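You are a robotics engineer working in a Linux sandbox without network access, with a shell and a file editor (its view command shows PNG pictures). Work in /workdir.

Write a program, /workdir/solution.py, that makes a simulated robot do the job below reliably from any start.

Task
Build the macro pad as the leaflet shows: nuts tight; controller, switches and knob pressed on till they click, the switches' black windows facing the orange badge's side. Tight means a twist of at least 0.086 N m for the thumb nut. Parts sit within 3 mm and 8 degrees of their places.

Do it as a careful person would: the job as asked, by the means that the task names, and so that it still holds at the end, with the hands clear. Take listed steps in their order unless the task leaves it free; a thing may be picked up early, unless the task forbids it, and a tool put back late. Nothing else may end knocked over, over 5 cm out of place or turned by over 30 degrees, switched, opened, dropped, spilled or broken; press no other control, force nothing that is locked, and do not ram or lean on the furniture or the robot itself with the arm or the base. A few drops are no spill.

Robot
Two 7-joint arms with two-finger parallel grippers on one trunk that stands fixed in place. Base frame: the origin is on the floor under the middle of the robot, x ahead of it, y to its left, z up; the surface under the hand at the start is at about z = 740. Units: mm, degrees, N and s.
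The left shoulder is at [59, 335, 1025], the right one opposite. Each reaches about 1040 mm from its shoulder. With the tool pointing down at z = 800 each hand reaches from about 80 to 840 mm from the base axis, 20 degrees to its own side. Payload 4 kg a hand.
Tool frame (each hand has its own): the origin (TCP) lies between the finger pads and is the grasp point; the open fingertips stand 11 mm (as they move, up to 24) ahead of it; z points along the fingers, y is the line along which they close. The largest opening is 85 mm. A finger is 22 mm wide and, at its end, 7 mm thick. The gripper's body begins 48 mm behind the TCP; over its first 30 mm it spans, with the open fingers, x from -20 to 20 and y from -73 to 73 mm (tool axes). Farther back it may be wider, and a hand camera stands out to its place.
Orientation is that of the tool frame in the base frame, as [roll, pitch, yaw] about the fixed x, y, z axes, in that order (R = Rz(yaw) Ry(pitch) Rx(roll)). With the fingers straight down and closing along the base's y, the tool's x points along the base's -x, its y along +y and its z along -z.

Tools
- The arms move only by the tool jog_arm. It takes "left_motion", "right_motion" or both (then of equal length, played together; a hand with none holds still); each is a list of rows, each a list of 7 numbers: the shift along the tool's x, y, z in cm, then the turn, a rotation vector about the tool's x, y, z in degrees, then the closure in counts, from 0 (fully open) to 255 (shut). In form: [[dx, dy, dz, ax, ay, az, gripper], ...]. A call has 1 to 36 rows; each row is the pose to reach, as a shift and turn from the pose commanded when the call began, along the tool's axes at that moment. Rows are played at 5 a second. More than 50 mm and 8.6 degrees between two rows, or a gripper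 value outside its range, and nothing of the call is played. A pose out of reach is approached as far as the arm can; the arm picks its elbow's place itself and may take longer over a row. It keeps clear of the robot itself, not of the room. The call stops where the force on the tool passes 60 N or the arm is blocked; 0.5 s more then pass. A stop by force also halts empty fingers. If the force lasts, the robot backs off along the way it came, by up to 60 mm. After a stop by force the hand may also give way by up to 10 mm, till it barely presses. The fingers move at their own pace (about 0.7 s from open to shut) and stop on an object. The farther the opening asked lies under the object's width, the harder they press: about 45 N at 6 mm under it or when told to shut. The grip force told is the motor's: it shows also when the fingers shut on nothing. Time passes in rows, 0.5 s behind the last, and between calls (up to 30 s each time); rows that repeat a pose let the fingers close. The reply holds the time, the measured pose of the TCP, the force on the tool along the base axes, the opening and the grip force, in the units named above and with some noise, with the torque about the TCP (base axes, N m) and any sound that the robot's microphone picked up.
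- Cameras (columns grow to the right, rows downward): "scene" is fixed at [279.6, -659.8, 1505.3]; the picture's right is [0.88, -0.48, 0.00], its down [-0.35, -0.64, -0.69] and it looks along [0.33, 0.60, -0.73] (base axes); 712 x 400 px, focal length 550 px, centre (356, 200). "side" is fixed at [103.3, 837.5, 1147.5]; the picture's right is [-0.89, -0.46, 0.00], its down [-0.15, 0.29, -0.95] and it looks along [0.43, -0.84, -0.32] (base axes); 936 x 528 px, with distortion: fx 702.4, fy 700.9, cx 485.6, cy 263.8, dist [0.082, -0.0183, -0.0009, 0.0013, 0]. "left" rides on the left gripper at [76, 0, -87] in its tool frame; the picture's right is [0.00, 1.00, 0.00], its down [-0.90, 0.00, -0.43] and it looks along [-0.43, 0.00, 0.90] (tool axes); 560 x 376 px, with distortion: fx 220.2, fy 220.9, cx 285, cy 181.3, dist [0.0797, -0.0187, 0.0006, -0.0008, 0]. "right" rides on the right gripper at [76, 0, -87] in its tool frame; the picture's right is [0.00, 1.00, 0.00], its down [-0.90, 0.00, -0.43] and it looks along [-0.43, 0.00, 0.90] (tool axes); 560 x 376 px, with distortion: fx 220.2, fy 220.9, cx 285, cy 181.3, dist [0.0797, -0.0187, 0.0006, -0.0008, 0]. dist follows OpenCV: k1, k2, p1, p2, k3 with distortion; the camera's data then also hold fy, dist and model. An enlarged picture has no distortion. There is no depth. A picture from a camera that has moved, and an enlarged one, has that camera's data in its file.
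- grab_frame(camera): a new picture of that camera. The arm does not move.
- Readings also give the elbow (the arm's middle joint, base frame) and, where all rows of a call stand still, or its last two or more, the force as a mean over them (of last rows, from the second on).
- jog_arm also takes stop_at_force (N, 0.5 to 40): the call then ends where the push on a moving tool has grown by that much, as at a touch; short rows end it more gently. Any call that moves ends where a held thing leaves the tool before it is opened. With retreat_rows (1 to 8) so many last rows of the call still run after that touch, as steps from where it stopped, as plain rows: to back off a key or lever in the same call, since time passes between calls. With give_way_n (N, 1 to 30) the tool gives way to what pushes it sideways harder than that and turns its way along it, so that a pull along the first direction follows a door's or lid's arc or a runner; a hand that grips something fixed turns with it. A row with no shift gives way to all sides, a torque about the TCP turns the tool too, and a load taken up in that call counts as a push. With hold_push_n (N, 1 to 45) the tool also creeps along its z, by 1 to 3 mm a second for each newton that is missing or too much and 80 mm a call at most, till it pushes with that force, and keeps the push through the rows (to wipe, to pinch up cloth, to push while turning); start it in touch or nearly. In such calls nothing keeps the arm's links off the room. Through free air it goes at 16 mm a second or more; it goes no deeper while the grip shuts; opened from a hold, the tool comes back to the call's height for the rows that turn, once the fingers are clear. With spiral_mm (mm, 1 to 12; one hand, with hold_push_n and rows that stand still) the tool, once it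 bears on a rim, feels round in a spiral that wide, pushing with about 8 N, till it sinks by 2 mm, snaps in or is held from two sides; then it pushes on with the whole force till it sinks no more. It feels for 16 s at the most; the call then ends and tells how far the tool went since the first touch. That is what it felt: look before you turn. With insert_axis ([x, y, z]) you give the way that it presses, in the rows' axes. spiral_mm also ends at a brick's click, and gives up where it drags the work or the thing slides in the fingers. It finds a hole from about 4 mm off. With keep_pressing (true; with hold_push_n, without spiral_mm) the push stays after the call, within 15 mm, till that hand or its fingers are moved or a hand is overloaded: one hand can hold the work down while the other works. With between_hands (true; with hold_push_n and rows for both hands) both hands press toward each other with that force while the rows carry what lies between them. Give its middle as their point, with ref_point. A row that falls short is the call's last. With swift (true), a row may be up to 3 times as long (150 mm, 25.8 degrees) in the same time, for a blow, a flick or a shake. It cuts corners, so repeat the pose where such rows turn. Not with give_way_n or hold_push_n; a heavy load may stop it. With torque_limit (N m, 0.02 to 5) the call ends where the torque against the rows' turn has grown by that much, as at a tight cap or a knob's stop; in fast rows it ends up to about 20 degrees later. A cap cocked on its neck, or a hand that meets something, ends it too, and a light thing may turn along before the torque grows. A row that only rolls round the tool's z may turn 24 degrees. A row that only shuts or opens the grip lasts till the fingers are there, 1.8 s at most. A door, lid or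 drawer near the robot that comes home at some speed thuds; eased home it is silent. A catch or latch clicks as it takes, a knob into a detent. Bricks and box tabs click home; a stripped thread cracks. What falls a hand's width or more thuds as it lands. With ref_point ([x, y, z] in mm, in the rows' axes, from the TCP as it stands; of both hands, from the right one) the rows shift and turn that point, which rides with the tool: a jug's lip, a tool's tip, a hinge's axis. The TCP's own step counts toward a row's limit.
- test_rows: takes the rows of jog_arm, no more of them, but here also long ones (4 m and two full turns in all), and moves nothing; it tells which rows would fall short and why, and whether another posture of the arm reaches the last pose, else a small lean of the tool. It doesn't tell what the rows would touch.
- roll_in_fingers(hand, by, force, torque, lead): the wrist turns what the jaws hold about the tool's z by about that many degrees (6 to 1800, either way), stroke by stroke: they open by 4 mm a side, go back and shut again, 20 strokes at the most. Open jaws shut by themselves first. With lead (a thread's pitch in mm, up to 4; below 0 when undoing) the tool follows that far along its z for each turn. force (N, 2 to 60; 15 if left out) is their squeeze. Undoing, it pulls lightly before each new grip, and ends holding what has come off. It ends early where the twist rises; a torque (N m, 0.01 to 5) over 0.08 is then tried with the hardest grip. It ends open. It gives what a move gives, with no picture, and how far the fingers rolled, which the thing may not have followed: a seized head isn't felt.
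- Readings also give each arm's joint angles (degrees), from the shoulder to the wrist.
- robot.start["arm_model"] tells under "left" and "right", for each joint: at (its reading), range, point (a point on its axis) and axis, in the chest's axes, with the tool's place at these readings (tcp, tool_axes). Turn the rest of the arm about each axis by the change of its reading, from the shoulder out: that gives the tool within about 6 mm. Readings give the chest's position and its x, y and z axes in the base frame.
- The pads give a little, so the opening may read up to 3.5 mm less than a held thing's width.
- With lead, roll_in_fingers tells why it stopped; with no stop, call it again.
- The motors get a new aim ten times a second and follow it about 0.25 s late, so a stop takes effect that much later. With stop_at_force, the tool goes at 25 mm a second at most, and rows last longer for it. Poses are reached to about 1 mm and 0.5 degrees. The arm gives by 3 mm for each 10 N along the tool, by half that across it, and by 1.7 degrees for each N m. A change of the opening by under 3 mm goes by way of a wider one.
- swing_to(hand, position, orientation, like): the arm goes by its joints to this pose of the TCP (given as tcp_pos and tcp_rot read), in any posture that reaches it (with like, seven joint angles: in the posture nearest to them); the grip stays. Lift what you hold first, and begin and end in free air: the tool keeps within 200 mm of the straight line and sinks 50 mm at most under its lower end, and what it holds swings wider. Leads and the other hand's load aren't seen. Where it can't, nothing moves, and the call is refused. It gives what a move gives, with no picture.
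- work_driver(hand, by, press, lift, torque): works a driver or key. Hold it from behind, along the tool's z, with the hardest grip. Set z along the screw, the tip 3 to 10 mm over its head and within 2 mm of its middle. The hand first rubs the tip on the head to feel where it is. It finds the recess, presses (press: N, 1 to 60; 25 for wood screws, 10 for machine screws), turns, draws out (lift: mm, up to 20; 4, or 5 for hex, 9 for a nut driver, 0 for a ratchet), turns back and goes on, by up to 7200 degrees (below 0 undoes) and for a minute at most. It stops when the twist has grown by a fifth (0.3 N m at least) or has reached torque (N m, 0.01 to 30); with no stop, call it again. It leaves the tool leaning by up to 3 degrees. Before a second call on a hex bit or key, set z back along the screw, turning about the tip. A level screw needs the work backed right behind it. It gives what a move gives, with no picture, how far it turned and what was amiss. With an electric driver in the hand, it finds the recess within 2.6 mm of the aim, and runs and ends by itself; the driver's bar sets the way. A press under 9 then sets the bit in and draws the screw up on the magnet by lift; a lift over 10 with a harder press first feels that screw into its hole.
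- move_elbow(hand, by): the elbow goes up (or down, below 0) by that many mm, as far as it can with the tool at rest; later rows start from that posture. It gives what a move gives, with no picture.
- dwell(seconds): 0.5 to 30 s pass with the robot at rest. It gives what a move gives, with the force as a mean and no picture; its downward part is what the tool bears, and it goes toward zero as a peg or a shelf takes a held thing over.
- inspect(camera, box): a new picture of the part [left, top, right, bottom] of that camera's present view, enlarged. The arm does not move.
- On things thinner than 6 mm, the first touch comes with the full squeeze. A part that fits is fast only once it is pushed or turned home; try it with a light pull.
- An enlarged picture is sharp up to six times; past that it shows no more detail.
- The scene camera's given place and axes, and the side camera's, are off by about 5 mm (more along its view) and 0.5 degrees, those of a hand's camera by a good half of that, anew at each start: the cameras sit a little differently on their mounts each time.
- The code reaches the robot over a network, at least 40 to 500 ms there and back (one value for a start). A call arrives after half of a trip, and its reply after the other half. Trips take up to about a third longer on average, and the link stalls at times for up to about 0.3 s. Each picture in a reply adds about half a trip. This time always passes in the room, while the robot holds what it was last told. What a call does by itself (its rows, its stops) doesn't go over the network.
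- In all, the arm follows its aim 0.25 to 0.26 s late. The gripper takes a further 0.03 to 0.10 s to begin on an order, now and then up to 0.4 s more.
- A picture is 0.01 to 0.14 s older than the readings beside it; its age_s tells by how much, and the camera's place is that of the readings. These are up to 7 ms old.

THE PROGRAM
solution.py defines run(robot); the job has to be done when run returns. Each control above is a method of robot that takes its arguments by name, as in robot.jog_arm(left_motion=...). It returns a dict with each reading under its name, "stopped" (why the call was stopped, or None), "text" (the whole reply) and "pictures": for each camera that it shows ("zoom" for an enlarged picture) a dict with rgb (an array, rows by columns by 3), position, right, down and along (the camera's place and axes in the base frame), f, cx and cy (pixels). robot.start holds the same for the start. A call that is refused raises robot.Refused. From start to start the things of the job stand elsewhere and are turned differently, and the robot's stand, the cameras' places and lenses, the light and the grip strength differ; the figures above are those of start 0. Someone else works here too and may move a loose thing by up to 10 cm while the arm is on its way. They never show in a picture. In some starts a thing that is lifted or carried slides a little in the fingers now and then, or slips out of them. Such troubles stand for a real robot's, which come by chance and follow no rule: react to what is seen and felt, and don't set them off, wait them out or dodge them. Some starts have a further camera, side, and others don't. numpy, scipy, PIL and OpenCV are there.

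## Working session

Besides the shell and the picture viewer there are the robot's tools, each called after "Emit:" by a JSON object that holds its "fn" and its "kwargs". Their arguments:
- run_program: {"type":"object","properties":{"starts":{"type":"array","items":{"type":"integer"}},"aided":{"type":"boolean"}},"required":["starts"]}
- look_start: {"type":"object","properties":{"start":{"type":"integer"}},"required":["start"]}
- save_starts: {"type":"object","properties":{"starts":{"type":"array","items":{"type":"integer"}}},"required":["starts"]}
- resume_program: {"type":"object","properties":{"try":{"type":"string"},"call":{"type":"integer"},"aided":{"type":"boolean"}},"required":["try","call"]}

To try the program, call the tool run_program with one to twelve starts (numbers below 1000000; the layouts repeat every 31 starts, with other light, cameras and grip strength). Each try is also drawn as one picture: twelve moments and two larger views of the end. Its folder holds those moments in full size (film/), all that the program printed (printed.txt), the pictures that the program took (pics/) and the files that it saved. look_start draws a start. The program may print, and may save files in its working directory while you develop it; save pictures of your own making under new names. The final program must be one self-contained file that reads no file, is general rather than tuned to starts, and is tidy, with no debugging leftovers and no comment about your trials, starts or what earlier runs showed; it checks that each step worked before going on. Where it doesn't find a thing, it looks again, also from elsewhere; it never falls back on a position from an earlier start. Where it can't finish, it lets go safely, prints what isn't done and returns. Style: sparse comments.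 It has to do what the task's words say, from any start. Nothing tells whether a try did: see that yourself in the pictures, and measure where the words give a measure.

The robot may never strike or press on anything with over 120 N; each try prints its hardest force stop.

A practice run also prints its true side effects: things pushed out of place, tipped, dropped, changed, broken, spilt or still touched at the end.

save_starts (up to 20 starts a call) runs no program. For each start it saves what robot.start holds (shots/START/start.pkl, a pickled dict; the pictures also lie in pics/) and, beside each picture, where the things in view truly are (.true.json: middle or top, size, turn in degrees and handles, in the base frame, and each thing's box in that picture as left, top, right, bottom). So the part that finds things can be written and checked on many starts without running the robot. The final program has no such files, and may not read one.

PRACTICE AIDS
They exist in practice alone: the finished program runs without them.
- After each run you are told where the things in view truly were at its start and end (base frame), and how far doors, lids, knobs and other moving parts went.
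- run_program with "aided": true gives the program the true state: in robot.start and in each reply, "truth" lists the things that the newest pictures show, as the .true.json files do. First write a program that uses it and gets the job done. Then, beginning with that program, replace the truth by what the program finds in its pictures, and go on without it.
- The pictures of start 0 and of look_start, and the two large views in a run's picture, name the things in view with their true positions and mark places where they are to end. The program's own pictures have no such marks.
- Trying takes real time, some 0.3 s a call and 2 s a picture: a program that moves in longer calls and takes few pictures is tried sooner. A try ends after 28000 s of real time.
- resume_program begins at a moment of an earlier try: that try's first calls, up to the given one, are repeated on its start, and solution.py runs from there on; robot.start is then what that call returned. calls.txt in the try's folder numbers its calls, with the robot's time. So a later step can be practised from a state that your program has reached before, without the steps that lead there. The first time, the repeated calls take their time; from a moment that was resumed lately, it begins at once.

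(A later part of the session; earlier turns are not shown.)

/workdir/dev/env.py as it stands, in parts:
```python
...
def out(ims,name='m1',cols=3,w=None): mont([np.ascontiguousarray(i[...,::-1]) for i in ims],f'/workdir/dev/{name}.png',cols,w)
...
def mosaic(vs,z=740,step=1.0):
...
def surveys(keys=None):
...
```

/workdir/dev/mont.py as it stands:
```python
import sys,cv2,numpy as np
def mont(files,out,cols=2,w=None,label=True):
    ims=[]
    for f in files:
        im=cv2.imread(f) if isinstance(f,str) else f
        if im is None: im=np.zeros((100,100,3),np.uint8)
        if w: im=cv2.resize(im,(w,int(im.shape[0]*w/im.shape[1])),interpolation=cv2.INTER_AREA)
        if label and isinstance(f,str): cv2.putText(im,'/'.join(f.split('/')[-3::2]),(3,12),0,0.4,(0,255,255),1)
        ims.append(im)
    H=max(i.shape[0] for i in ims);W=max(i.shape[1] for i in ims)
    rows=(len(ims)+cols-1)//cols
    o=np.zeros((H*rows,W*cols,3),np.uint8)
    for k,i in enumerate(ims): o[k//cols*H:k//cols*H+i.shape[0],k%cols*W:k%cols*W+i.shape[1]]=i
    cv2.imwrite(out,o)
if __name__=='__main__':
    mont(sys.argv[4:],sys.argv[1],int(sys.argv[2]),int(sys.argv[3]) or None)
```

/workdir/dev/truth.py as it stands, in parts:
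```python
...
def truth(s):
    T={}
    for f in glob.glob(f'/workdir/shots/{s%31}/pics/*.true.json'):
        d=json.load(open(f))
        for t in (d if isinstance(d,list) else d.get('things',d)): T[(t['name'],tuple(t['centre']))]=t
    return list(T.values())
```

```bash
cd /workdir; cat dev/mk.sh dev/dbg.py dev/env.py dev/truth.py dev/e5.py; ls dev runs
```

```text
#!/bin/bash
cd /workdir; cat src/*.py dev/dbg.py "$@" > solution.py; python3 -m pyflakes solution.py 2>/dev/null | head; python3 -c "import ast;ast.parse(open('/workdir/solution.py').read())"

import pickle, time, os
np.set_printoptions(precision=2, suppress=True, linewidth=170)
_n=[0]
def save_view(v,tag=''):
    d={k:x for k,x in v.__dict__.items() if k not in('cache','tool','rgb')}
    d['png']=cv2.imencode('.png',v.rgb)[1]
    if v.tool is not None: d['tool']=(v.tool.p,v.tool.R)
    d['tag']=tag; d['n']=_n[0]; _n[0]+=1; v.n=d['n']
    with open('views.pkl','ab') as f: pickle.dump(d,f)
    return v
def load_views(path):
    out=[]
    with open(path,'rb') as f:
        while True:
            try: d=pickle.load(f)
            except EOFError: return out
            v=View.__new__(View); v.__dict__.update(d); v.rgb=cv2.imdecode(d['png'],1); v.cache={}
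            v.tool=Pose(*d['tool']) if 'tool' in d else None
            out.append(v)
def extra(r):
    return ' | '.join(l for l in r['text'].split('\n') if not l.startswith(('time:','left_','right_','chest','left joints','right joints')))
def show(a,tag=''):
    r=a.link.last; h=a.name
    print(tag,'t',r['time'],'p',r[h+'_tcp_pos'],'r',r[h+'_tcp_rot'],'F',a.force,'T',r[h+'_ft_torque'],'o',r[h+'_opening'],'g',r[h+'_grip_force'],extra(r)[:400])
Pose.__repr__=lambda s:f"<{s.p} tilt {s.tilt:.1f} yaw {s.yaw:.1f}>"

_calls=[0]; _link=[None]
def note(*a):
    t=_link[0].last['time'] if _link[0] else 0
    print(f'[{_calls[0]} {t:.0f}s]',*[round(x,2) if isinstance(x,float) else x for x in a],flush=True)
_do=Link.do
def _do2(self,control,**a):
    _link[0]=self
    _calls[0]+=1
    r=_do(self,control,**a)
    if 'short by' in r['text'] or 'out of reach' in r['text']: note('   SHORT',extra(r)[:300])
    elif r.get('sound') or r.get('sounds') or 'sound' in r['text'] or 'heard' in r['text']: note('   SOUND',extra(r)[:200])
    return r
Link.do=_do2
_look=Arm.look
def _look2(self,*a,**k):
    v=_look(self,*a,**k); save_view(v,sys._getframe(1).f_code.co_name+'<'+sys._getframe(2).f_code.co_name); return v
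import sys
Arm.look=_look2

def revive(robot,start):
    d=pickle.load(open(f'/workdir/shots/{start%31}/start.pkl','rb'))
    robot.start={**d,**robot.start,'pictures':d['pictures']}
import glob,sys
sys.path.insert(0,'/workdir/dev')
from mont import mont
for _f in sorted(glob.glob('/workdir/src/*.py'))+['/workdir/dev/dbg.py']: exec(compile(open(_f).read(),_f,'exec'))
def V(run,tag=None):
    vs=load_views(glob.glob(f'/workdir/runs/{run}*/views.pkl')[0]); return [v for v in vs if tag is None or v.tag in (tag if isinstance(tag,tuple) else (tag,))]
def out(ims,name='m1',cols=3,w=None): mont([np.ascontiguousarray(i[...,::-1]) for i in ims],f'/workdir/dev/{name}.png',cols,w)
def overlay(v,shape,pose,half=None,k=2,reach=.5):
    im=cv2.resize(v.rgb,None,fx=k,fy=k,interpolation=cv2.INTER_CUBIC)
    im=(255*(im/255.)**.7).astype(np.uint8)
    at,ac,gap,cl=edge_gaps(shape,pose,v,reach)
    for p,c,g in zip((v.project(at)+.5)*k-.5,cl,gap): cv2.circle(im,tuple(np.round(p).astype(int).tolist()),1,(255,0,255) if c>.5 and abs(g)<.25 else (0,255,255),-1)
    if half:
        c=((v.project(pose(shape.middle)))*k).astype(int); h=half*k
        im=cv2.copyMakeBorder(im,h,h,h,h,0); c=np.clip(c,0,np.array(im.shape[1::-1])-2*h); im=im[c[1]:c[1]+2*h,c[0]:c[0]+2*h]
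    return im
def fit_dims(make,x0,sets,iters=4,**kw):
    x=dict(x0); keys=list(x)
    for it in range(iters):
        sh=make(**x)
        for s in sets: s[0]=refine(sh,s[0],s[1],reaches=(1,.6,.4),prior=s[2] if len(s)>2 else None)[0]
        def cost(sh):
            c=0;n=0
            for s in sets:
                p=refine(sh,s[0],s[1],reaches=(.5,),prior=s[2] if len(s)>2 else None)[0]
                for v in s[1]:
                    _,_,g,cl=edge_gaps(sh,p,v,.6); c+=(cl*np.exp(-.5*(g/.2)**2)-.5).sum()
            return -c
        for k in keys:
            d=[-.4,-.2,-.1,0,.1,.2,.4]; cs=[cost(make(**{**x,k:x[k]+e})) for e in d]; x[k]=round(x[k]+d[int(np.argmin(cs))],2)
        print(x,min(cs))
    return x
def old_views(s,tag):
    out=[]
    for d in pickle.load(open(f'/workdir/runs/007_start{s}/shots.pkl','rb')):
        if d['tag']==tag:
            v=View(d); v.tool=Pose(d['tcp'],d['R']); v.opening=d['opening']; v.hand=d['hand']; v.truth=d.get('truth'); out.append(v)
    return out
def mosaic(vs,z=740,step=1.0):
    g=level_grid((620,0),z,step,int(760/step),int(1200/step))
    best=np.full(g.shape[:2],-1e9); im=np.zeros((*g.shape[:2],3),np.uint8)
    for v in vs:
        c,m=v.sample(g)
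        d=g-v.pos; sc=-np.linalg.norm(d[...,:2],axis=-1)/np.abs(d[...,2])+np.minimum(m,30)/100
        sc[(m<1)|(d@v.axes[2]<0)]=-1e9
        k=sc>best; im[k]=c[k]; best[k]=sc[k]
    return im[::-1,::-1].copy()
def surveys(keys=None):
    sets={}
    for s in keys or (32,34,38,43,4,5,8,9,13):
        vs=V(f'019_start{s}','survey') if s>31 else old_views(s,'survey')
        for h in ('left','right'):
            g=white_gains([v for v in vs if v.hand==h])
            for v in vs:
                if v.hand==h: v.balance(g)
        sets[s]=vs
    return sets
def draw_chart(ch,poses=()):
    im=mosaic(ch.views,748)
    px=lambda p:(int(600-p[1]),int(380-(p[0]-620)))
    g=level_grid((620,0),0,1,760,1200)[::-1,::-1]
    im[(ch.room[ch.cell(g)]<=0)&(grow(ch.room[ch.cell(g)]>0,1))]=(0,255,255)
    c=ch.card_height(g)>0; im[c]=im[c]*vec(1,.6,.6)
    for s in ch.sightings:
        sh,o=max(s.odds.items(),key=lambda x:x[1])
        cv2.circle(im,px(s.point),14,(255,0,255),1); cv2.putText(im,f"{sh.name[0].upper()}{o*100:.0f}",np.add(px(s.point),(14,5)).tolist(),0,.55,(255,0,0),2)
    for p in poses:
        if p is None: continue
        cv2.polylines(im,[np.array([px(q) for q in p([(92,28,0),(-92,28,0),(-92,-28,0),(92,-28,0)])])],True,(255,0,255),1); cv2.circle(im,px(p((82,0,0))),5,(255,0,255),-1)
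    return im
def pairs(run):
    d=glob.glob(f'/workdir/runs/{run}*')[0]; vs=load_views(d+'/views.pkl'); out=[]
    with open(d+'/pairs.pkl','rb') as f:
        while True:
            try: a,b,p,o=pickle.load(f)
            except EOFError: return out
            out.append((vs[a],vs[b],p,o))
def crop(v,p,half=22,n=110):
    pt=Patch(v,p,None,half,2*half/n); return v.sample(pt.grid)[0][:n,:n].copy()
def crop_fit(v,shape,pose,half=20,n=120):
    p=pose(shape.middle); pt=Patch(v,p,None,half,2*half/n); im=v.sample(pt.grid)[0][:n,:n].copy()
    im=(255*(im/255.)**.7).astype(np.uint8)
    at,ac,gap,cl=edge_gaps(shape,pose,v,.5); d=at-v.pos
    uv=d@pt.axes.T*(norm(p-v.pos)/(d@pt.sight))[:,None]/pt.step+pt.n
    for (x,y),c,g in zip(np.round(uv).astype(int),cl,gap):
        if 0<=x<n and 0<=y<n: im[y,x]=(255,0,255) if c>.5 and abs(g)<.3 else (0,255,255)
    return im
import json,glob,numpy as np
def truth(s):
    T={}
    for f in glob.glob(f'/workdir/shots/{s%31}/pics/*.true.json'):
        d=json.load(open(f))
        for t in (d if isinstance(d,list) else d.get('things',d)): T[(t['name'],tuple(t['centre']))]=t
    return list(T.values())
def run(robot):
    job=Job(robot); L,R=job.arms
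    job.survey(); ch=job.chart
    for arm in (L,R):
        spot=job.bare_spot(vec(430,arm.side*100,0),60,[arm]); note(spot,ch.room[ch.cell(spot)])
        try: job.calibrate(arm,spot)
        except Setback as e: note(e)
    poses=[ch.find_sheet(p) for p in PLATES]; poses.append(ch.find_sheet(BASE,[p for p in poses if p]))
    ss=[x for x in ch.sightings if all(not(abs((q:=p.inv()(x.point))[0])<105 and abs(q[1])<50) for p in poses if p)]
    ss=sorted(ss,key=lambda x:-max(x.odds.values()))[:19]
    for s in sorted(ss,key=lambda s:s.point[1]):
        arm=job.handiest(s.point)
        try:
            a=job.peek(arm,s.point,3.2)
            b=job.peek(arm,s.point,3.6,yaws=[split_tool(arm.aim.R)[0]+d for d in (0,20,-20,40,-40)],slant=34)
            with open('pairs.pkl','ab') as f: pickle.dump((a.n,b.n,s.point,{k.name:v for k,v in s.odds.items()}),f)
        except Setback as e: print(e)
    pickle.dump((job.table,L.mount,R.mount,L.white,R.white),open('cal.pkl','wb'))
    print(' '*600)
dev:
ba0.py
ba1.py
base.py
dbg.py
e1.py
e2.py
e3.py
e3lib.py
e4.py
e5.py
env.py
m1.png
m2.png
mk.sh
mont.py
t.py
t2.py
t3.py
truth.py

runs:
002_start0
003_start0
004_start0
005_start0
006_start0
007_start1
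007_start13
007_start4
007_start5
007_start8
007_start9
008_start0
009_start0
010_start0
011_start0
011_start10
011_start14
011_start15
012_start10
013_start0
013_start10
014_start0
015_start0
016_start0
017_start0
018_start0
019_start32
019_start34
019_start38
019_start43
020_start36
020_start39
020_start40
020_start44
```

View /workdir/start0/pics/000_scene.png

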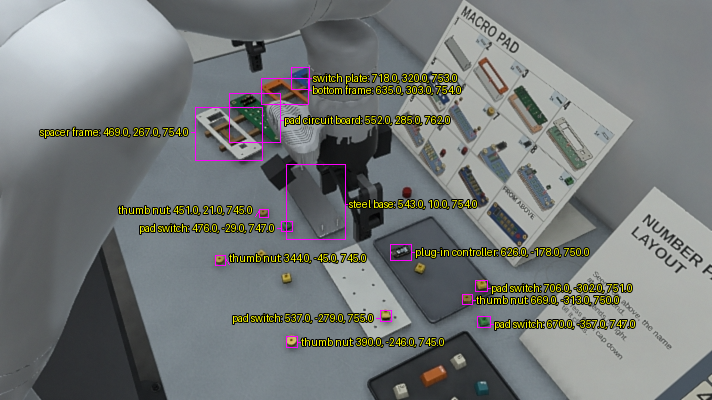

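```bash
cd /workdir/dev; cat > t4.py <<'E'
from env import *
from truth import truth
S=surveys()
ims=[]
for s,vs in S.items():
    im=mosaic(vs,748)
    im=im[20:640,60:1100].copy()
    cv2.putText(im,str(s%31),(10,40),0,1.4,(255,0,0),3)
    ims.append(im)
out(ims[:4],'m1',2,900); out(ims[4:8],'m2',2,900)
for s in range(16):
    T=truth(s)
    print(s,[(t['name'][:8],np.round(t['centre']).astype(int).tolist(),t.get('turn')) for t in T if any(k in t['name'] for k in('frame','plate','board','base'))])
E
python3 t4.py; python3 -c "
from truth import truth
print(truth(0)[0])"
```

```text
0 [('steel ba', [543, 10, 754], None), ('bottom f', [635, 303, 754], None), ('pad circ', [552, 285, 762], None), ('spacer f', [469, 267, 754], None), ('switch p', [718, 320, 753], None)]
1 [('steel ba', [540, 87, 754], None), ('bottom f', [742, 326, 754], None), ('pad circ', [502, 270, 750], None), ('spacer f', [573, 311, 754], None), ('switch p', [827, 333, 753], None)]
2 [('steel ba', [469, 110, 754], None), ('bottom f', [680, 304, 754], None), ('pad circ', [596, 290, 762], None), ('spacer f', [512, 276, 754], None), ('switch p', [764, 318, 753], None)]
3 [('steel ba', [648, 78, 754], None), ('bottom f', [665, 344, 754], None), ('pad circ', [830, 253, 758], None), ('spacer f', [502, 390, 754], None), ('switch p', [747, 321, 753], None)]
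4 [('steel ba', [490, 148, 754], None), ('bottom f', [560, 362, 754], None), ('pad circ', [734, 358, 758], None), ('spacer f', [393, 393, 754], None), ('switch p', [644, 347, 753], None)]
5 [('steel ba', [437, 33, 754], None), ('bottom f', [634, 287, 754], None), ('pad circ', [550, 274, 762], None), ('spacer f', [466, 261, 754], None), ('switch p', [718, 300, 753], None)]
6 [('steel ba', [425, 126, 754], None), ('bottom f', [700, 249, 754], None), ('pad circ', [619, 223, 762], None), ('spacer f', [538, 197, 754], None), ('switch p', [781, 275, 753], None)]
7 [('steel ba', [694, 30, 754], None), ('bottom f', [770, 256, 754], None), ('pad circ', [572, 3, 750], None), ('spacer f', [600, 254, 754], None), ('switch p', [855, 257, 753], None)]
8 [('steel ba', [467, 23, 754], None), ('bottom f', [650, 346, 754], None), ('pad circ', [566, 334, 762], None), ('spacer f', [482, 323, 754], None), ('switch p', [734, 357, 753], None)]
9 [('steel ba', [479, -60, 754], None), ('bottom f', [658, 272, 754], None), ('pad circ', [574, 261, 762], None), ('spacer f', [489, 250, 754], None), ('switch p', [742, 283, 753], None)]
10 [('steel ba', [507, 39, 754], None), ('bottom f', [592, 294, 754], None), ('pad circ', [508, 277, 762], None), ('spacer f', [425, 260, 754], None), ('switch p', [675, 311, 753], None)]
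11 [('steel ba', [514, -103, 754], None), ('bottom f', [764, 181, 754], None), ('pad circ', [680, 167, 762], None), ('spacer f', [596, 153, 754], None), ('switch p', [848, 195, 753], None)]
12 [('steel ba', [467, 68, 754], None), ('bottom f', [681, 344, 754], None), ('pad circ', [822, 424, 759], None), ('spacer f', [515, 307, 754], None), ('switch p', [764, 362, 753], None)]
13 [('steel ba', [723, -8, 754], None), ('bottom f', [713, 224, 754], None), ('pad circ', [628, 235, 762], None), ('spacer f', [544, 246, 754], None), ('switch p', [797, 213, 753], None)]
14 [('steel ba', [403, 146, 754], None), ('bottom f', [580, 377, 754], None), ('pad circ', [594, 40, 750], None), ('spacer f', [419, 320, 754], None), ('switch p', [660, 406, 753], None)]
15 [('steel ba', [543, -2, 754], None), ('bottom f', [602, 245, 754], None), ('pad circ', [360, 125, 750], None), ('spacer f', [432, 237, 754], None), ('switch p', [687, 250, 753], None)]
{'name': 'steel base', 'centre': [543.0, 10.0, 754.0], 'size': [184.0, 56.0, 28.0], 'yaw': -90.0, 'tilt': 0, 'foot_top_z': [740.0, 768.0], 'box': [89, 133, 232, 173]}
```

View /workdir/dev/m1.png

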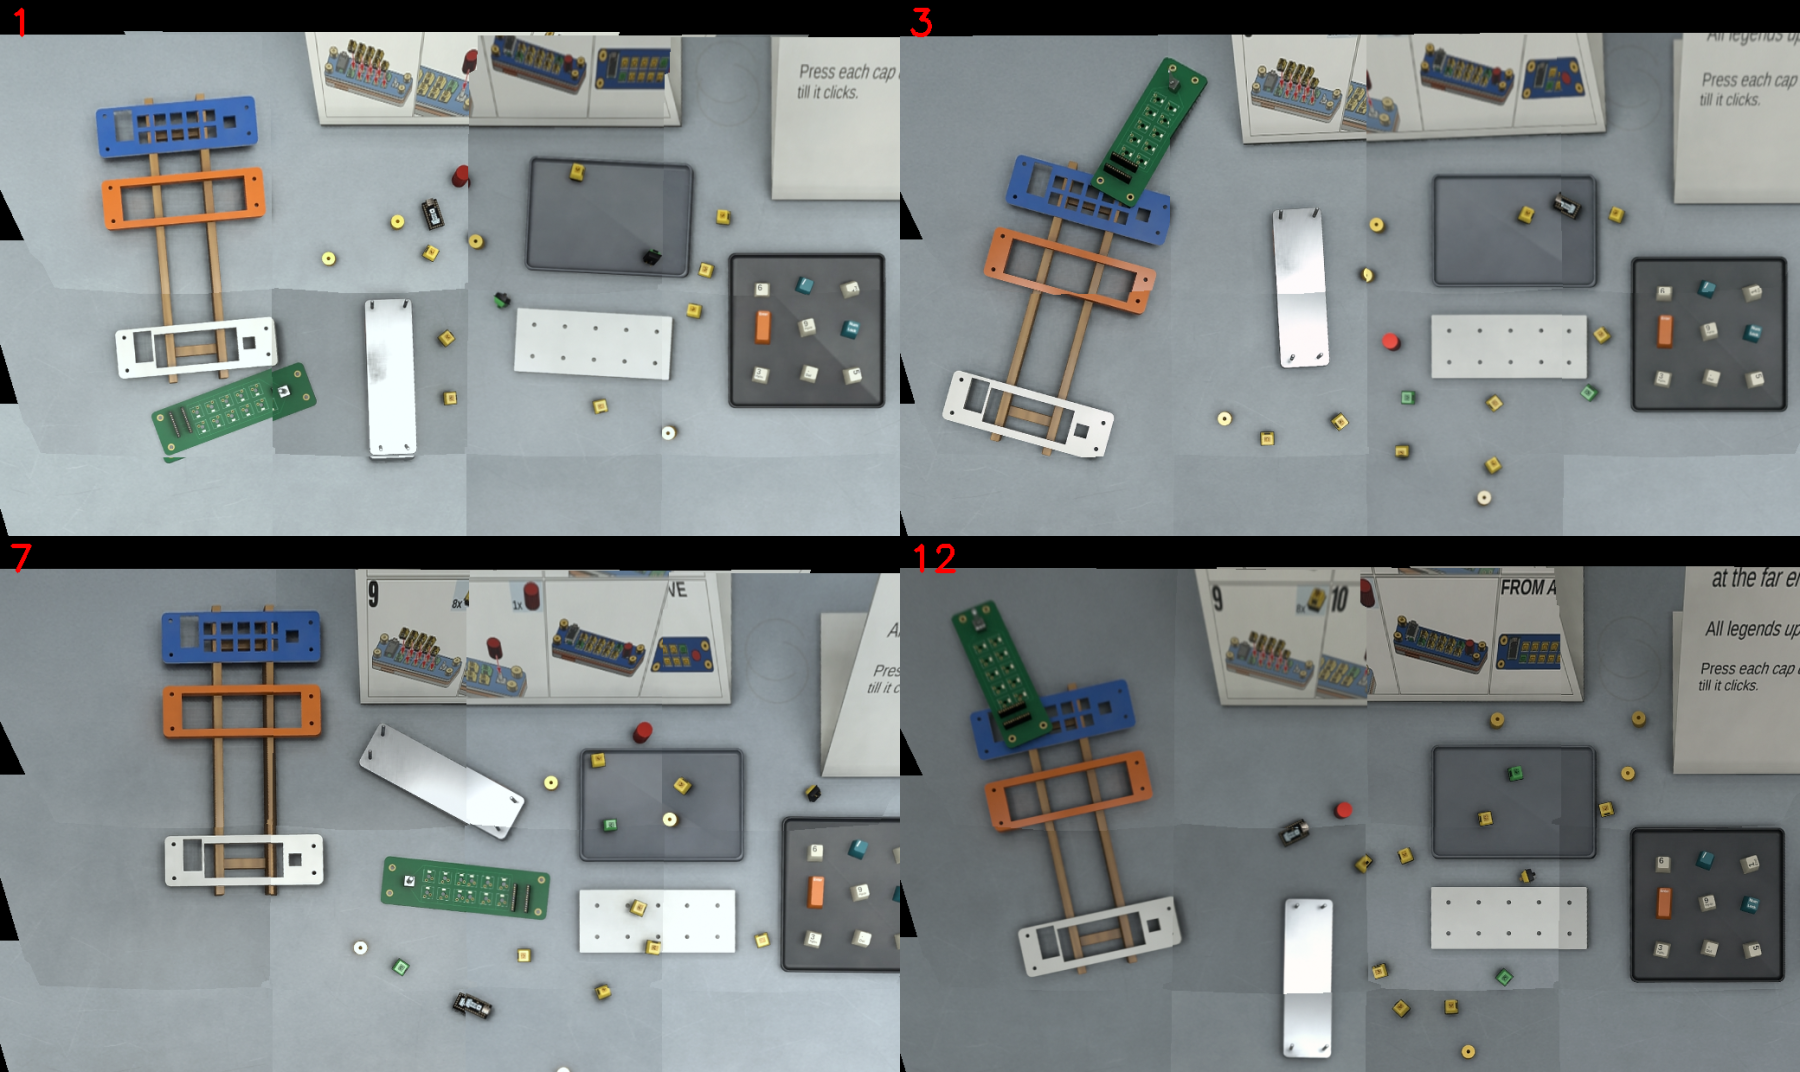

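View /workdir/dev/m2.png

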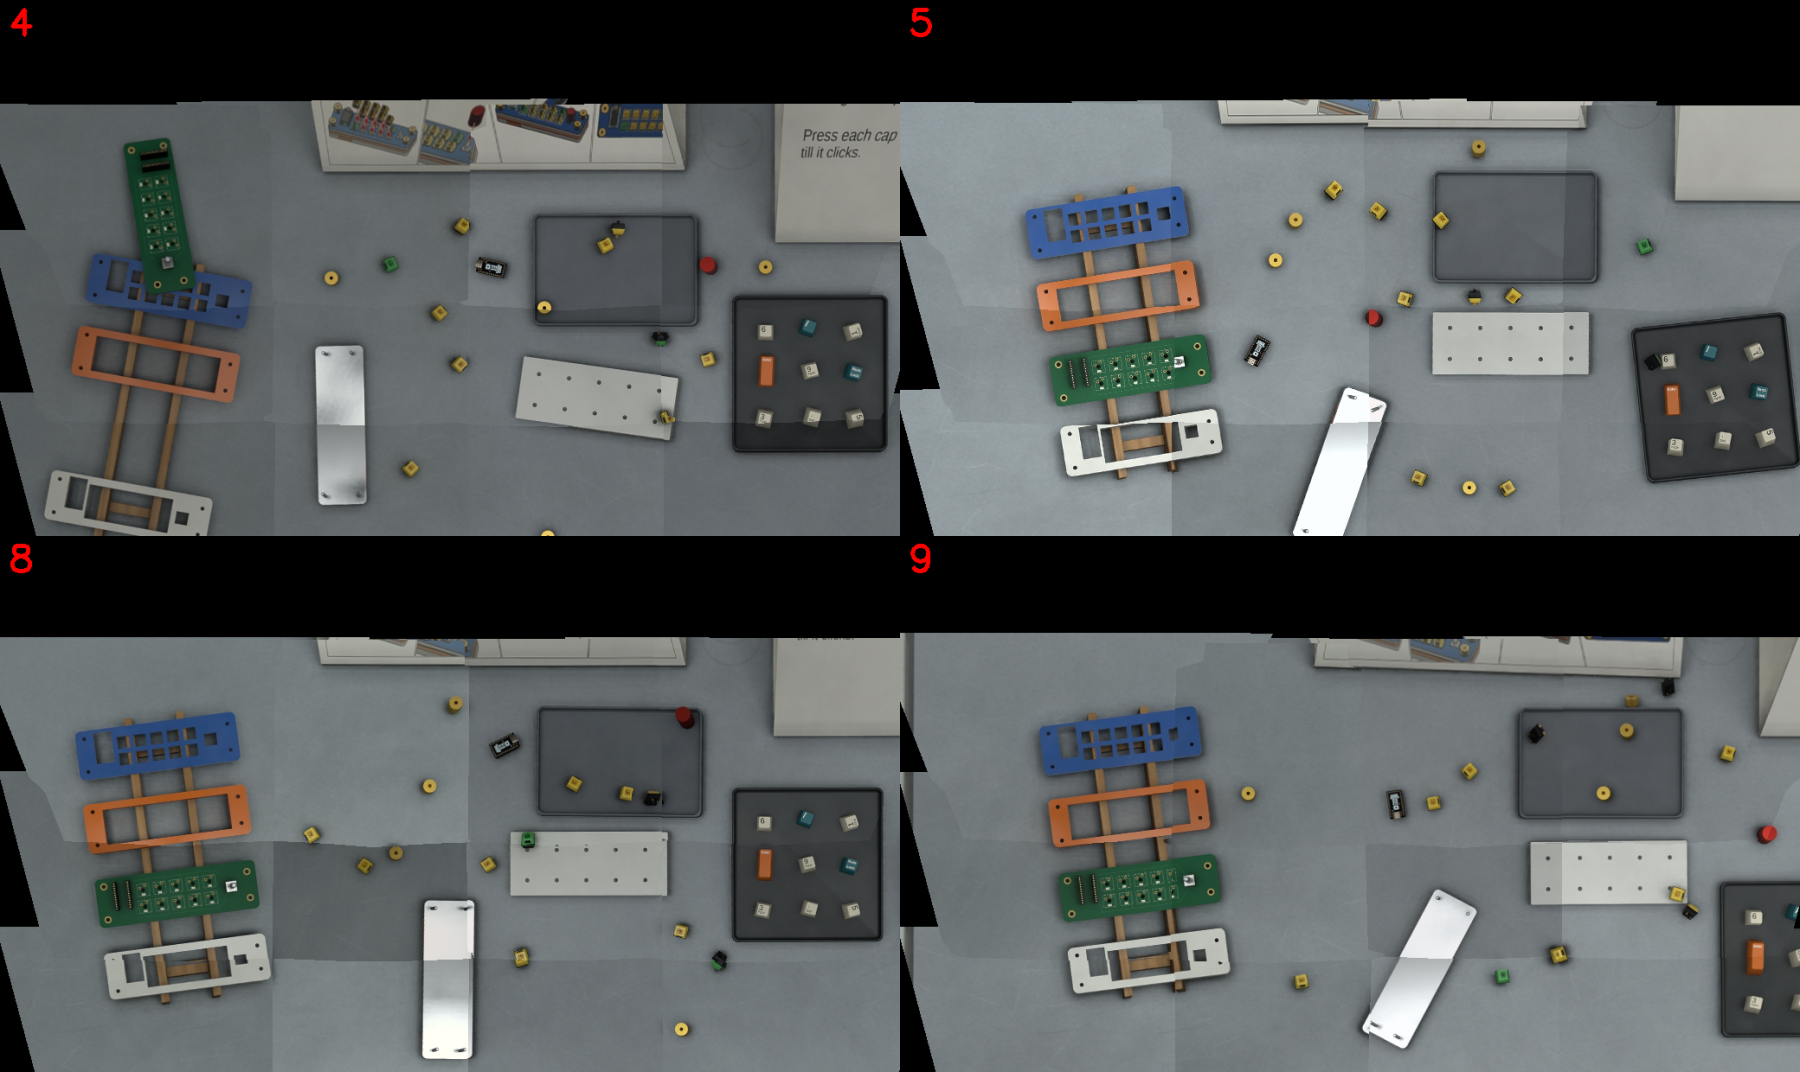

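```bash
cd /workdir; cat dev/e3lib.py dev/e3.py | cut -c1-200; cut -c1-420 runs/014_start0/printed.txt | tail -22
```

```text
def setup(robot):
    revive(robot,0)
    job=Job(robot); L,R=job.arms
    L.mount=vec(-0.64,1.44,4.58,-0.16,-0.15,0); R.mount=vec(2.25,-0.33,-2.01,-0.37,0,-0.04); job.table=739.8
    job.out=set()
    job.pad=Pose((543.38,9.86,739.8),rz(-89.8))
    return job,L,R
def find(job,arm,shape,guess,yaw,doubt=(9,9,.3,.2,.2,20)):
    v=job.peek(arm,guess(shape.middle),5,yaws=[yaw],slant=27,depth=62)
    p,s=refine(shape,guess,[v],(3,2,1.2,.7,.5,.4),(guess,doubt)); note(shape.name,p,s); return p
def pick(job,arm,shape,pose,yaw,tipz,width,squeeze=7):
    tool=Pose(pose((0,0,tipz+24)),tool_down(yaw))
    job.travel(arm,tool.raised(18),grip=width+10)
    arm.move(tool.raised(6),step=6)
    met=arm.feel(tool,4); note('pick off',arm.pose.p-tool.p,met)
    arm.set_grip(width-squeeze,3); show(arm,'grip')
    held=arm.pose.inv()@pose; held.p[1]=0
    arm.move(arm.aim.raised(15),step=8)
    return held
def nut(job,arm,P,stud,lead,steps):
    yaw=bearing(vec(*P)-arm.shoulder)+arm.side*60
    pose=find(job,arm,NUT,Pose(P),yaw,(9,9,.3,.2,.2,.1))
    held=pick(job,arm,NUT,pose,yaw,5.5,16)
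    top=job.pad((*stud,STUD_TOP))
    R=tool_down(bearing(top-arm.shoulder)+arm.side*150)
    job.travel(arm,Pose(top+EZ*12-R@held.p,R),rest=1)
    held,s,v=job.check_held(arm,NUT,held,(1,1,1,2,2,.1),4); note('held',held.p)
    goal=Pose(top-R@held.p,R)
    arm.move(goal.raised(2),step=4)
    note('above',job.pad.inv()((arm.pose@held).p)-vec(*stud,0))
    met=arm.feel(goal.raised(-6),3,1.5); show(arm,'felt')
    note('at',met,job.pad.inv()((arm.pose@held).p)-vec(*stud,0))
    arm.look(top,4)
    for by in steps:
        r=job.link.do('roll_in_fingers',hand=arm.name,by=by,force=15,lead=lead,torque=0.12); show(arm,'rolled'); note(extra(r))
        arm.resync(); arm.grip=arm.opening
        note('tool says',job.pad.inv()((arm.pose@held).p)-vec(*stud,0))
        g=Pose((*top[:2],(arm.pose@held).p[2]))
        v=arm.look(g(NUT.middle),4)
        p,s=refine(NUT,g,[v],(3,2,1.2,.7,.5,.4),(g,(.3,.3,5,2,2,.1))); note('seen',job.pad.inv()(p.p)-vec(*stud,0),p.tilt,s)
    arm.move(arm.aim.raised(40))

def seat(job,arm,shape,held,target,R,above,forces,lo,off=(0,0,0)):
    job.travel(arm,Pose(target.p+EZ*(above+10)-R@held.p,R),rest=1)
    held,s,v=job.check_held(arm,shape,held,(1,1,1,4,4,4 if shape is not KNOB else .1),4); note('held',held.p,rotvec(TOOL_DOWN@held.R))
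    if shape is KNOB: goal=Pose(target.p-R@held.p,R)
    else: goal=target@held.inv()
    goal=goal.moved(vec(*off))
    arm.move(goal.raised(above),step=4)
    note('above',target.inv()@arm.pose@held)
    for f in forces:
        met=arm.feel(goal.raised(lo),f,1.5); show(arm,f'felt{f}')
        note('at',met,target.inv()@arm.pose@held)
        if 'click' in arm.link.last['text']: break
    job.check_held(arm,shape,held,(1,1,1,4,4,4 if shape is not KNOB else .1),4)
    arm.set_grip(arm.opening+5,3); show(arm,'open')
    arm.move(arm.aim.raised(35),rest=1)
    v=arm.look(target(shape.middle),5)
    p,s=refine(shape,target,[v],(3,2,1.2,.7,.5,.4),(target,(.5,.5,5,3,3,3))); note('seen',target.inv()@p,s)
def switch(job,arm,shape,P,yaw,key,off=(0,0,0)):
    guess=Pose(vec(*P)+EZ*8.25,rz(yaw))
    v=job.peek(arm,guess.p,5,slant=0,depth=62)
    res=[]
    for k in range(4):
        g=guess@Pose((0,0,0),rz(90*k)); p,s=refine(shape,g,[v],(3,2,1.2,.7,.5,.4),(g,(9,9,.3,.5,.5,20))); res.append((s,k,p)); note(k,p,s)
    pose=max(res)[2]
    target=job.pad@Pose((*key,DECK))
    for way in (0,180):
        a,b=(Pose(q.p+EZ*28,tool_down(q.yaw+way)) for q in (pose,target))
        if arm.reaches(a) and arm.reaches(b): break
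    pose=find(job,arm,shape,pose,pose.yaw+way,(2,2,.3,.5,.5,5))
    held=pick(job,arm,shape,pose,pose.yaw+way,3.7,12)
    seat(job,arm,shape,held,target,b.R,9.5,(3,8,15,25,35),-14,off)
def setup(robot):
    revive(robot,0)
    job=Job(robot); L,R=job.arms
    L.mount=vec(-0.64,1.44,4.58,-0.16,-0.15,0); R.mount=vec(2.25,-0.33,-2.01,-0.37,0,-0.04); job.table=739.8
    job.out=set()
    job.pad=Pose((543.38,9.86,739.8),rz(-89.8))
    return job,L,R
def find(job,arm,shape,guess,yaw,doubt=(9,9,.3,.2,.2,20)):
    v=job.peek(arm,guess(shape.middle),5,yaws=[yaw],slant=27,depth=62)
    p,s=refine(shape,guess,[v],(3,2,1.2,.7,.5,.4),(guess,doubt)); note(shape.name,p,s); return p
def pick(job,arm,shape,pose,yaw,tipz,width,squeeze=7):
    tool=Pose(pose((0,0,tipz+24)),tool_down(yaw))
    job.travel(arm,tool.raised(18),grip=width+10)
    arm.move(tool.raised(6),step=6)
    met=arm.feel(tool,4); note('pick off',arm.pose.p-tool.p,met)
    arm.set_grip(width-squeeze,3); show(arm,'grip')
    held=arm.pose.inv()@pose; held.p[1]=0
    arm.move(arm.aim.raised(15),step=8)
    return held
def nut(job,arm,P,stud,lead,steps):
    yaw=bearing(vec(*P)-arm.shoulder)+arm.side*60
    pose=find(job,arm,NUT,Pose(P),yaw,(9,9,.3,.2,.2,.1))
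    held=pick(job,arm,NUT,pose,yaw,5.5,16)
    top=job.pad((*stud,STUD_TOP))
    R=tool_down(bearing(top-arm.shoulder)+arm.side*150)
    job.travel(arm,Pose(top+EZ*12-R@held.p,R),rest=1)
    held,s,v=job.check_held(arm,NUT,held,(1,1,1,2,2,.1),4); note('held',held.p)
    goal=Pose(top-R@held.p,R)
    arm.move(goal.raised(2),step=4)
    note('above',job.pad.inv()((arm.pose@held).p)-vec(*stud,0))
    met=arm.feel(goal.raised(-6),3,1.5); show(arm,'felt')
    note('at',met,job.pad.inv()((arm.pose@held).p)-vec(*stud,0))
    arm.look(top,4)
    for by in steps:
        r=job.link.do('roll_in_fingers',hand=arm.name,by=by,force=15,lead=lead,torque=0.12); show(arm,'rolled'); note(extra(r))
        arm.resync(); arm.grip=arm.opening
        note('tool says',job.pad.inv()((arm.pose@held).p)-vec(*stud,0))
        g=Pose((*top[:2],(arm.pose@held).p[2]))
        v=arm.look(g(NUT.middle),4)
        p,s=refine(NUT,g,[v],(3,2,1.2,.7,.5,.4),(g,(.3,.3,5,2,2,.1))); note('seen',job.pad.inv()(p.p)-vec(*stud,0),p.tilt,s)
    arm.move(arm.aim.raised(40))

def seat(job,arm,shape,held,target,R,above,forces,lo,off=(0,0,0)):
    job.travel(arm,Pose(target.p+EZ*(above+10)-R@held.p,R),rest=1)
    held,s,v=job.check_held(arm,shape,held,(1,1,1,4,4,4 if shape is not KNOB else .1),4); note('held',held.p,rotvec(TOOL_DOWN@held.R))
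    if shape is KNOB: goal=Pose(target.p-R@held.p,R)
    else: goal=target@held.inv()
    goal=goal.moved(vec(*off))
    arm.move(goal.raised(above),step=4)
    note('above',target.inv()@arm.pose@held)
    for f in forces:
        met=arm.feel(goal.raised(lo),f,1.5); show(arm,f'felt{f}')
        note('at',met,target.inv()@arm.pose@held)
        if 'click' in arm.link.last['text']: break
    job.check_held(arm,shape,held,(1,1,1,4,4,4 if shape is not KNOB else .1),4)
    arm.set_grip(arm.opening+5,3); show(arm,'open')
    arm.move(arm.aim.raised(35),rest=1)
    v=arm.look(target(shape.middle),5)
    p,s=refine(shape,target,[v],(3,2,1.2,.7,.5,.4),(target,(.5,.5,5,3,3,3))); note('seen',target.inv()@p,s)
def switch(job,arm,shape,P,yaw,key,off=(0,0,0)):
    guess=Pose(vec(*P)+EZ*8.25,rz(yaw))
    v=job.peek(arm,guess.p,5,slant=0,depth=62)
    res=[]
    for k in range(4):
        g=guess@Pose((0,0,0),rz(90*k)); p,s=refine(shape,g,[v],(3,2,1.2,.7,.5,.4),(g,(9,9,.3,.5,.5,20))); res.append((s,k,p)); note(k,p,s)
    pose=max(res)[2]
    target=job.pad@Pose((*key,DECK))
    for way in (0,180):
        a,b=(Pose(q.p+EZ*28,tool_down(q.yaw+way)) for q in (pose,target))
        if arm.reaches(a) and arm.reaches(b): break
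    pose=find(job,arm,shape,pose,pose.yaw+way,(2,2,.3,.5,.5,5))
    held=pick(job,arm,shape,pose,pose.yaw+way,3.7,12)
    seat(job,arm,shape,held,target,b.R,9.5,(3,8,15,25,35),-14,off)
def run(robot):
    job,L,R=setup(robot)
    p,s=job.measure_sheet(R,PLATES[3],job.pad.raised(20.1),(2,2,3,3,3,2),False)
    job.pad=p.level().at_height(job.table)
    pose=find(job,R,CONTROLLER,Pose((626.3,-178.3,744),rz(85.3)),-5)
    target=job.pad@Pose((-61.1,6.55,25.1-3.9))
    for way in (90,-90):
        a,b=(Pose(q.p+EZ*28,tool_down(q.yaw+way)) for q in (pose,target))
        if R.reaches(a) and R.reaches(b): break
    held=pick(job,R,CONTROLLER,pose,pose.yaw+way,5.0,18)
    seat(job,R,CONTROLLER,held,target,b.R,6,(3,8,15,25,35),-14)
    switch(job,R,GREEN,(476,-29,739.8),90,GREEN_KEYS[0])
    switch(job,R,YELLOW,(630,-39,739.8),-107,KEYS[0])
    pose=find(job,R,KNOB,Pose((713.5,-60.4,739.8)),22,(9,9,.3,.2,.2,.1))
    held=pick(job,R,KNOB,pose,22,7,17.6)
    seat(job,R,KNOB,held,job.pad@Pose((61,0,23)),tool_down(0),14,(3,8,15,25,35),-14)
[13 215s] held <[ 0.3  -0.25 -0.08] tilt 0.3 yaw 0.0> 0.75
[13 215s] held [ 0.47 -0.14 28.79]
[14 218s] above [ 0.61 -0.12 29.21]
felt t 219.8 p [523.7, 90.9, 794.0] r [179.9, 0.0, 72.5] F [0.6 0.  0.1] T [0.03, 0.02, 0.02] o 15.5 g 28.6 stopped in row 6 (right hand): the force on the tool changed by as much as was asked; the commanded pose now lies on the row's line, as far along as the tool got
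[15 220s] at True [ 0.42 -0.34 25.41]
rolled t 242.2 p [524.0, 92.5, 793.2] r [-179.8, 0.1, -107.6] F [0.16 0.14 0.11] T [-0.02, 0.0, -0.04] o 24.3 g 0.0 fingers rolled: 360.0 | strokes: 3
[17 242s] fingers rolled: 360.0 | strokes: 3
[17 242s] tool says [-0.23  0.01 24.61]
[18 242s] seen [-0.05 -0.09 25.56] 0.25 0.63
rolled t 300.0 p [524.0, 91.9, 791.9] r [-179.6, -0.4, -107.7] F [-0.02 -0.03 -0.11] T [-0.02, 0.0, 0.02] o 24.3 g 0.0 fingers rolled: 720.0 | strokes: 5
[19 300s] fingers rolled: 720.0 | strokes: 5
[19 300s] tool says [ 0.64  0.03 23.31]
[20 300s] seen [-0.02  0.01 24.11] 0.08 0.63
rolled t 370.6 p [522.8, 91.9, 790.1] r [179.7, -0.4, -138.2] F [-0.11 -0.01  0.08] T [-0.03, -0.03, 0.02] o 24.3 g 0.1 fingers rolled: 930.0 | strokes: 6
[21 371s] fingers rolled: 930.0 | strokes: 6
[21 371s] tool says [ 0.33 -1.8  21.51]
[22 371s] seen [-0.12 -0.13 21.66] 0.29 0.25
rolled t 397.8 p [523.0, 92.0, 790.1] r [179.2, 0.2, -72.0] F [-0.02  0.26  0.17] T [0.0, -0.02, 0.04] o 24.3 g 0.0 fingers rolled: 143.0 | strokes: 3 | stopped: the twist at the wrist rose to the torque asked for
[23 398s] fingers rolled: 143.0 | strokes: 3 | stopped: the twist at the wrist rose to the torque asked for
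[23 398s] tool says [ 0.22 -1.23 21.51]
[24 398s] seen [-0.01  0.01 23.5 ] 0.04 0.19
[29 405s] switch plate <[542.69  10.5  759.77] tilt 1.1 yaw -89.6> 0.75
```

```bash
cd /workdir; cut -c1-330 runs/015_start0/printed.txt | grep -v align | tail -40; tail -5 runs/018_start0/printed.txt | cut -c1-500
```

```text
[51 294s] yellow switch <[629.59 -39.64 748.03] tilt 0.0 yaw -106.6> 0.94
[54 299s] pick off [-0.48 -0.46  0.17] False
grip t 300.8 p [629.2, -40.0, 776.1] r [-180.0, 0.1, 73.4] F [ 0.05 -0.29  0.09] T [-0.01, 0.03, -0.01] o 10.5 g 32.6 
[58 304s] held <[0.05 0.01 0.03] tilt 0.5 yaw -0.7> 0.61
[58 304s] held [ 0.45  0.01 28.03] [ 0.47 -0.05 -0.73]
[59 306s] above <[-0.1  -0.05  9.77] tilt 0.2 yaw 0.3>
[60 309s]    SOUND heard: snap | stopped in row 9 (right hand): the force on the tool changed by as much as was asked; the commanded pose now lies on the row's line, as far along as the tool got
felt3 t 309.2 p [553.2, 47.0, 790.4] r [-179.6, -0.1, 91.0] F [ 0.  -0.3  0.6] T [-0.06, -0.03, -0.02] o 10.5 g 32.6 heard: snap | stopped in row 9 (right hand): the force on the tool changed by as much as was asked; the commanded pose now lies on the row's line, as far along as the tool got
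[60 309s] at True <[0.15 0.25 0.97] tilt 0.1 yaw 0.3>
felt8 t 311.6 p [553.7, 47.5, 790.4] r [-179.5, -0.2, 91.0] F [ 0.  -0.2  2.1] T [-0.03, 0.03, -0.05] o 10.3 g 26.0 stopped in row 6 (right hand): the force on the tool changed by as much as was asked; the commanded pose now lies on the row's line, as far along as the tool got
[61 312s] at True <[-0.4   0.7   0.97] tilt 0.1 yaw 0.3>
felt15 t 314.2 p [553.8, 47.7, 790.6] r [-179.5, -0.2, 91.0] F [-0.1 -0.5  2.7] T [-0.01, 0.06, 0.01] o 10.3 g 25.7 stopped in row 8 (right hand): the force on the tool changed by as much as was asked; the commanded pose now lies on the row's line, as far along as the tool got
[62 314s] at True <[-0.6   0.8   1.17] tilt 0.1 yaw 0.3>
felt25 t 317.3 p [553.9, 47.9, 790.4] r [-179.7, -0.4, 91.0] F [-7.7 -4.7 23.9] T [-0.18, 0.23, 0.02] o 10.3 g 25.7 
[63 317s] at False <[-0.9   1.    0.97] tilt 0.4 yaw 0.3>
felt35 t 318.4 p [554.0, 48.1, 790.4] r [-179.7, -0.4, 91.0] F [-6.87 -5.42 23.87] T [-0.18, 0.22, 0.04] o 10.3 g 25.7 
[64 318s] at False <[-1.1   1.1   0.97] tilt 0.4 yaw 0.3>
[65 318s] held <[-0.44 -0.03 -0.23] tilt 1.2 yaw 0.6> 0.3
open t 321.7 p [553.9, 48.1, 790.6] r [-179.6, -0.3, 91.0] F [ 0.06 -0.19  0.02] T [-0.03, 0.0, 0.0] o 15.4 g 0.0 
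[68 323s] seen <[-0.14  0.28 -0.53] tilt 1.1 yaw 0.7> 0.93
[70 328s] knob <[713.55 -60.52 739.8 ] tilt 0.0 yaw 0.0> 0.91
[73 334s] pick off [ 0.65  0.22 -0.8 ] False
grip t 335.6 p [714.3, -60.3, 770.5] r [179.7, -0.1, -158.2] F [0.05 0.02 0.08] T [0.02, 0.0, 0.03] o 17.8 g 30.6 
[77 340s] held <[ 0.39  0.15 -0.03] tilt 1.3 yaw -0.0> 0.86
[77 340s] held [ 0.3  -0.01 30.73] [  0.05  -1.4  -21.8 ]
[78 342s] above <[ 0.91  0.68 13.17] tilt 1.1 yaw 68.2>
felt3 t 343.5 p [543.7, -51.6, 805.6] r [-179.9, -0.3, -180.0] F [ 0.  -0.3  0.8] T [0.01, 0.05, -0.07] o 17.8 g 29.9 stopped in row 4 (right hand): the force on the tool changed by as much as was asked; the commanded pose now lies on the row's line, as far along as the tool got
[79 344s] at True <[ 0.21 -0.02 12.07] tilt 1.1 yaw 68.2>
felt8 t 346.6 p [544.2, -51.6, 797.1] r [-179.9, -0.2, -180.0] F [-0.5 -0.2  0.7] T [-0.01, 0.04, -0.01] o 17.8 g 30.3 stopped in row 11 (right hand): the force on the tool changed by as much as was asked; the commanded pose now lies on the row's line, as far along as the tool got
[80 347s] at True <[0.21 0.53 3.57] tilt 1.2 yaw 68.2>
[81 349s]    SOUND heard: snap | stopped in row 9 (right hand): the force on the tool changed by as much as was asked; the commanded pose now lies on the row's line, as far along as the tool got
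felt15 t 349.2 p [543.9, -51.6, 795.7] r [-180.0, 0.1, 180.0] F [-0.7  0.3  0.4] T [0.02, 0.01, 0.04] o 17.8 g 30.4 heard: snap | stopped in row 9 (right hand): the force on the tool changed by as much as was asked; the commanded pose now lies on the row's line, as far along as the tool got
[81 349s] at True <[0.15 0.39 2.17] tilt 1.5 yaw 68.2>
felt25 t 352.4 p [545.1, -51.0, 791.9] r [179.9, 0.4, 180.0] F [-4.2 -2.5 18.8] T [-0.06, 0.1, -0.01] o 17.8 g 31.5 
[82 352s] at False <[-0.5   1.76 -1.63] tilt 1.8 yaw 68.2>
felt35 t 353.5 p [545.3, -50.9, 791.5] r [179.9, 0.5, 180.0] F [-3.72 -2.77 18.65] T [-0.08, 0.1, 0.0] o 17.8 g 31.1 
[83 354s] at False <[-0.6   2.01 -2.03] tilt 1.9 yaw 68.2>
[84 354s] held <[1.3  0.56 1.28] tilt 0.8 yaw -0.0> 0.41
open t 356.4 p [545.1, -50.9, 791.6] r [179.9, 0.5, 180.0] F [ 0.21 -0.07  0.11] T [0.01, 0.0, 0.01] o 22.8 g 0.0 
[87 358s] seen <[-0.21  0.04  2.97] tilt 1.5 yaw -0.1> 0.48
     {'name': 'steel base', 'centre': [543.0, 11.0, 754.0], 'size': [184.0, 56.0, 28.0], 'yaw': -90.0, 'tilt': 0, 'foot_top_z': [740.0, 768.0]}
     {'name': 'thumb nut', 'centre': [524.0, 93.0, 767.0], 'size': [16.0, 16.0, 11.0], 'yaw': -41.0, 'tilt': 0, 'foot_top_z': [761.0, 772.0]}
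rolled 0.5 t 519.5 p [523.9, 92.1, 791.4] r [-179.8, -0.1, -92.8] F [-0.05  0.24 -0.07] T [-0.03, -0.02, -0.02] o 24.5 g 0.1 fingers rolled: 170.0 | strokes: 3
     {'name': 'steel base', 'centre': [543.0, 11.0, 754.0], 'size': [184.0, 56.0, 28.0], 'yaw': -90.0, 'tilt': 0, 'foot_top_z': [740.0, 768.0]}
     {'name': 'thumb nut', 'centre': [524.0, 93.0, 767.0], 'size': [16.0, 16.0, 11.0], 'yaw': -45.0, 'tilt': 0, 'foot_top_z': [761.0, 772.0]}
```

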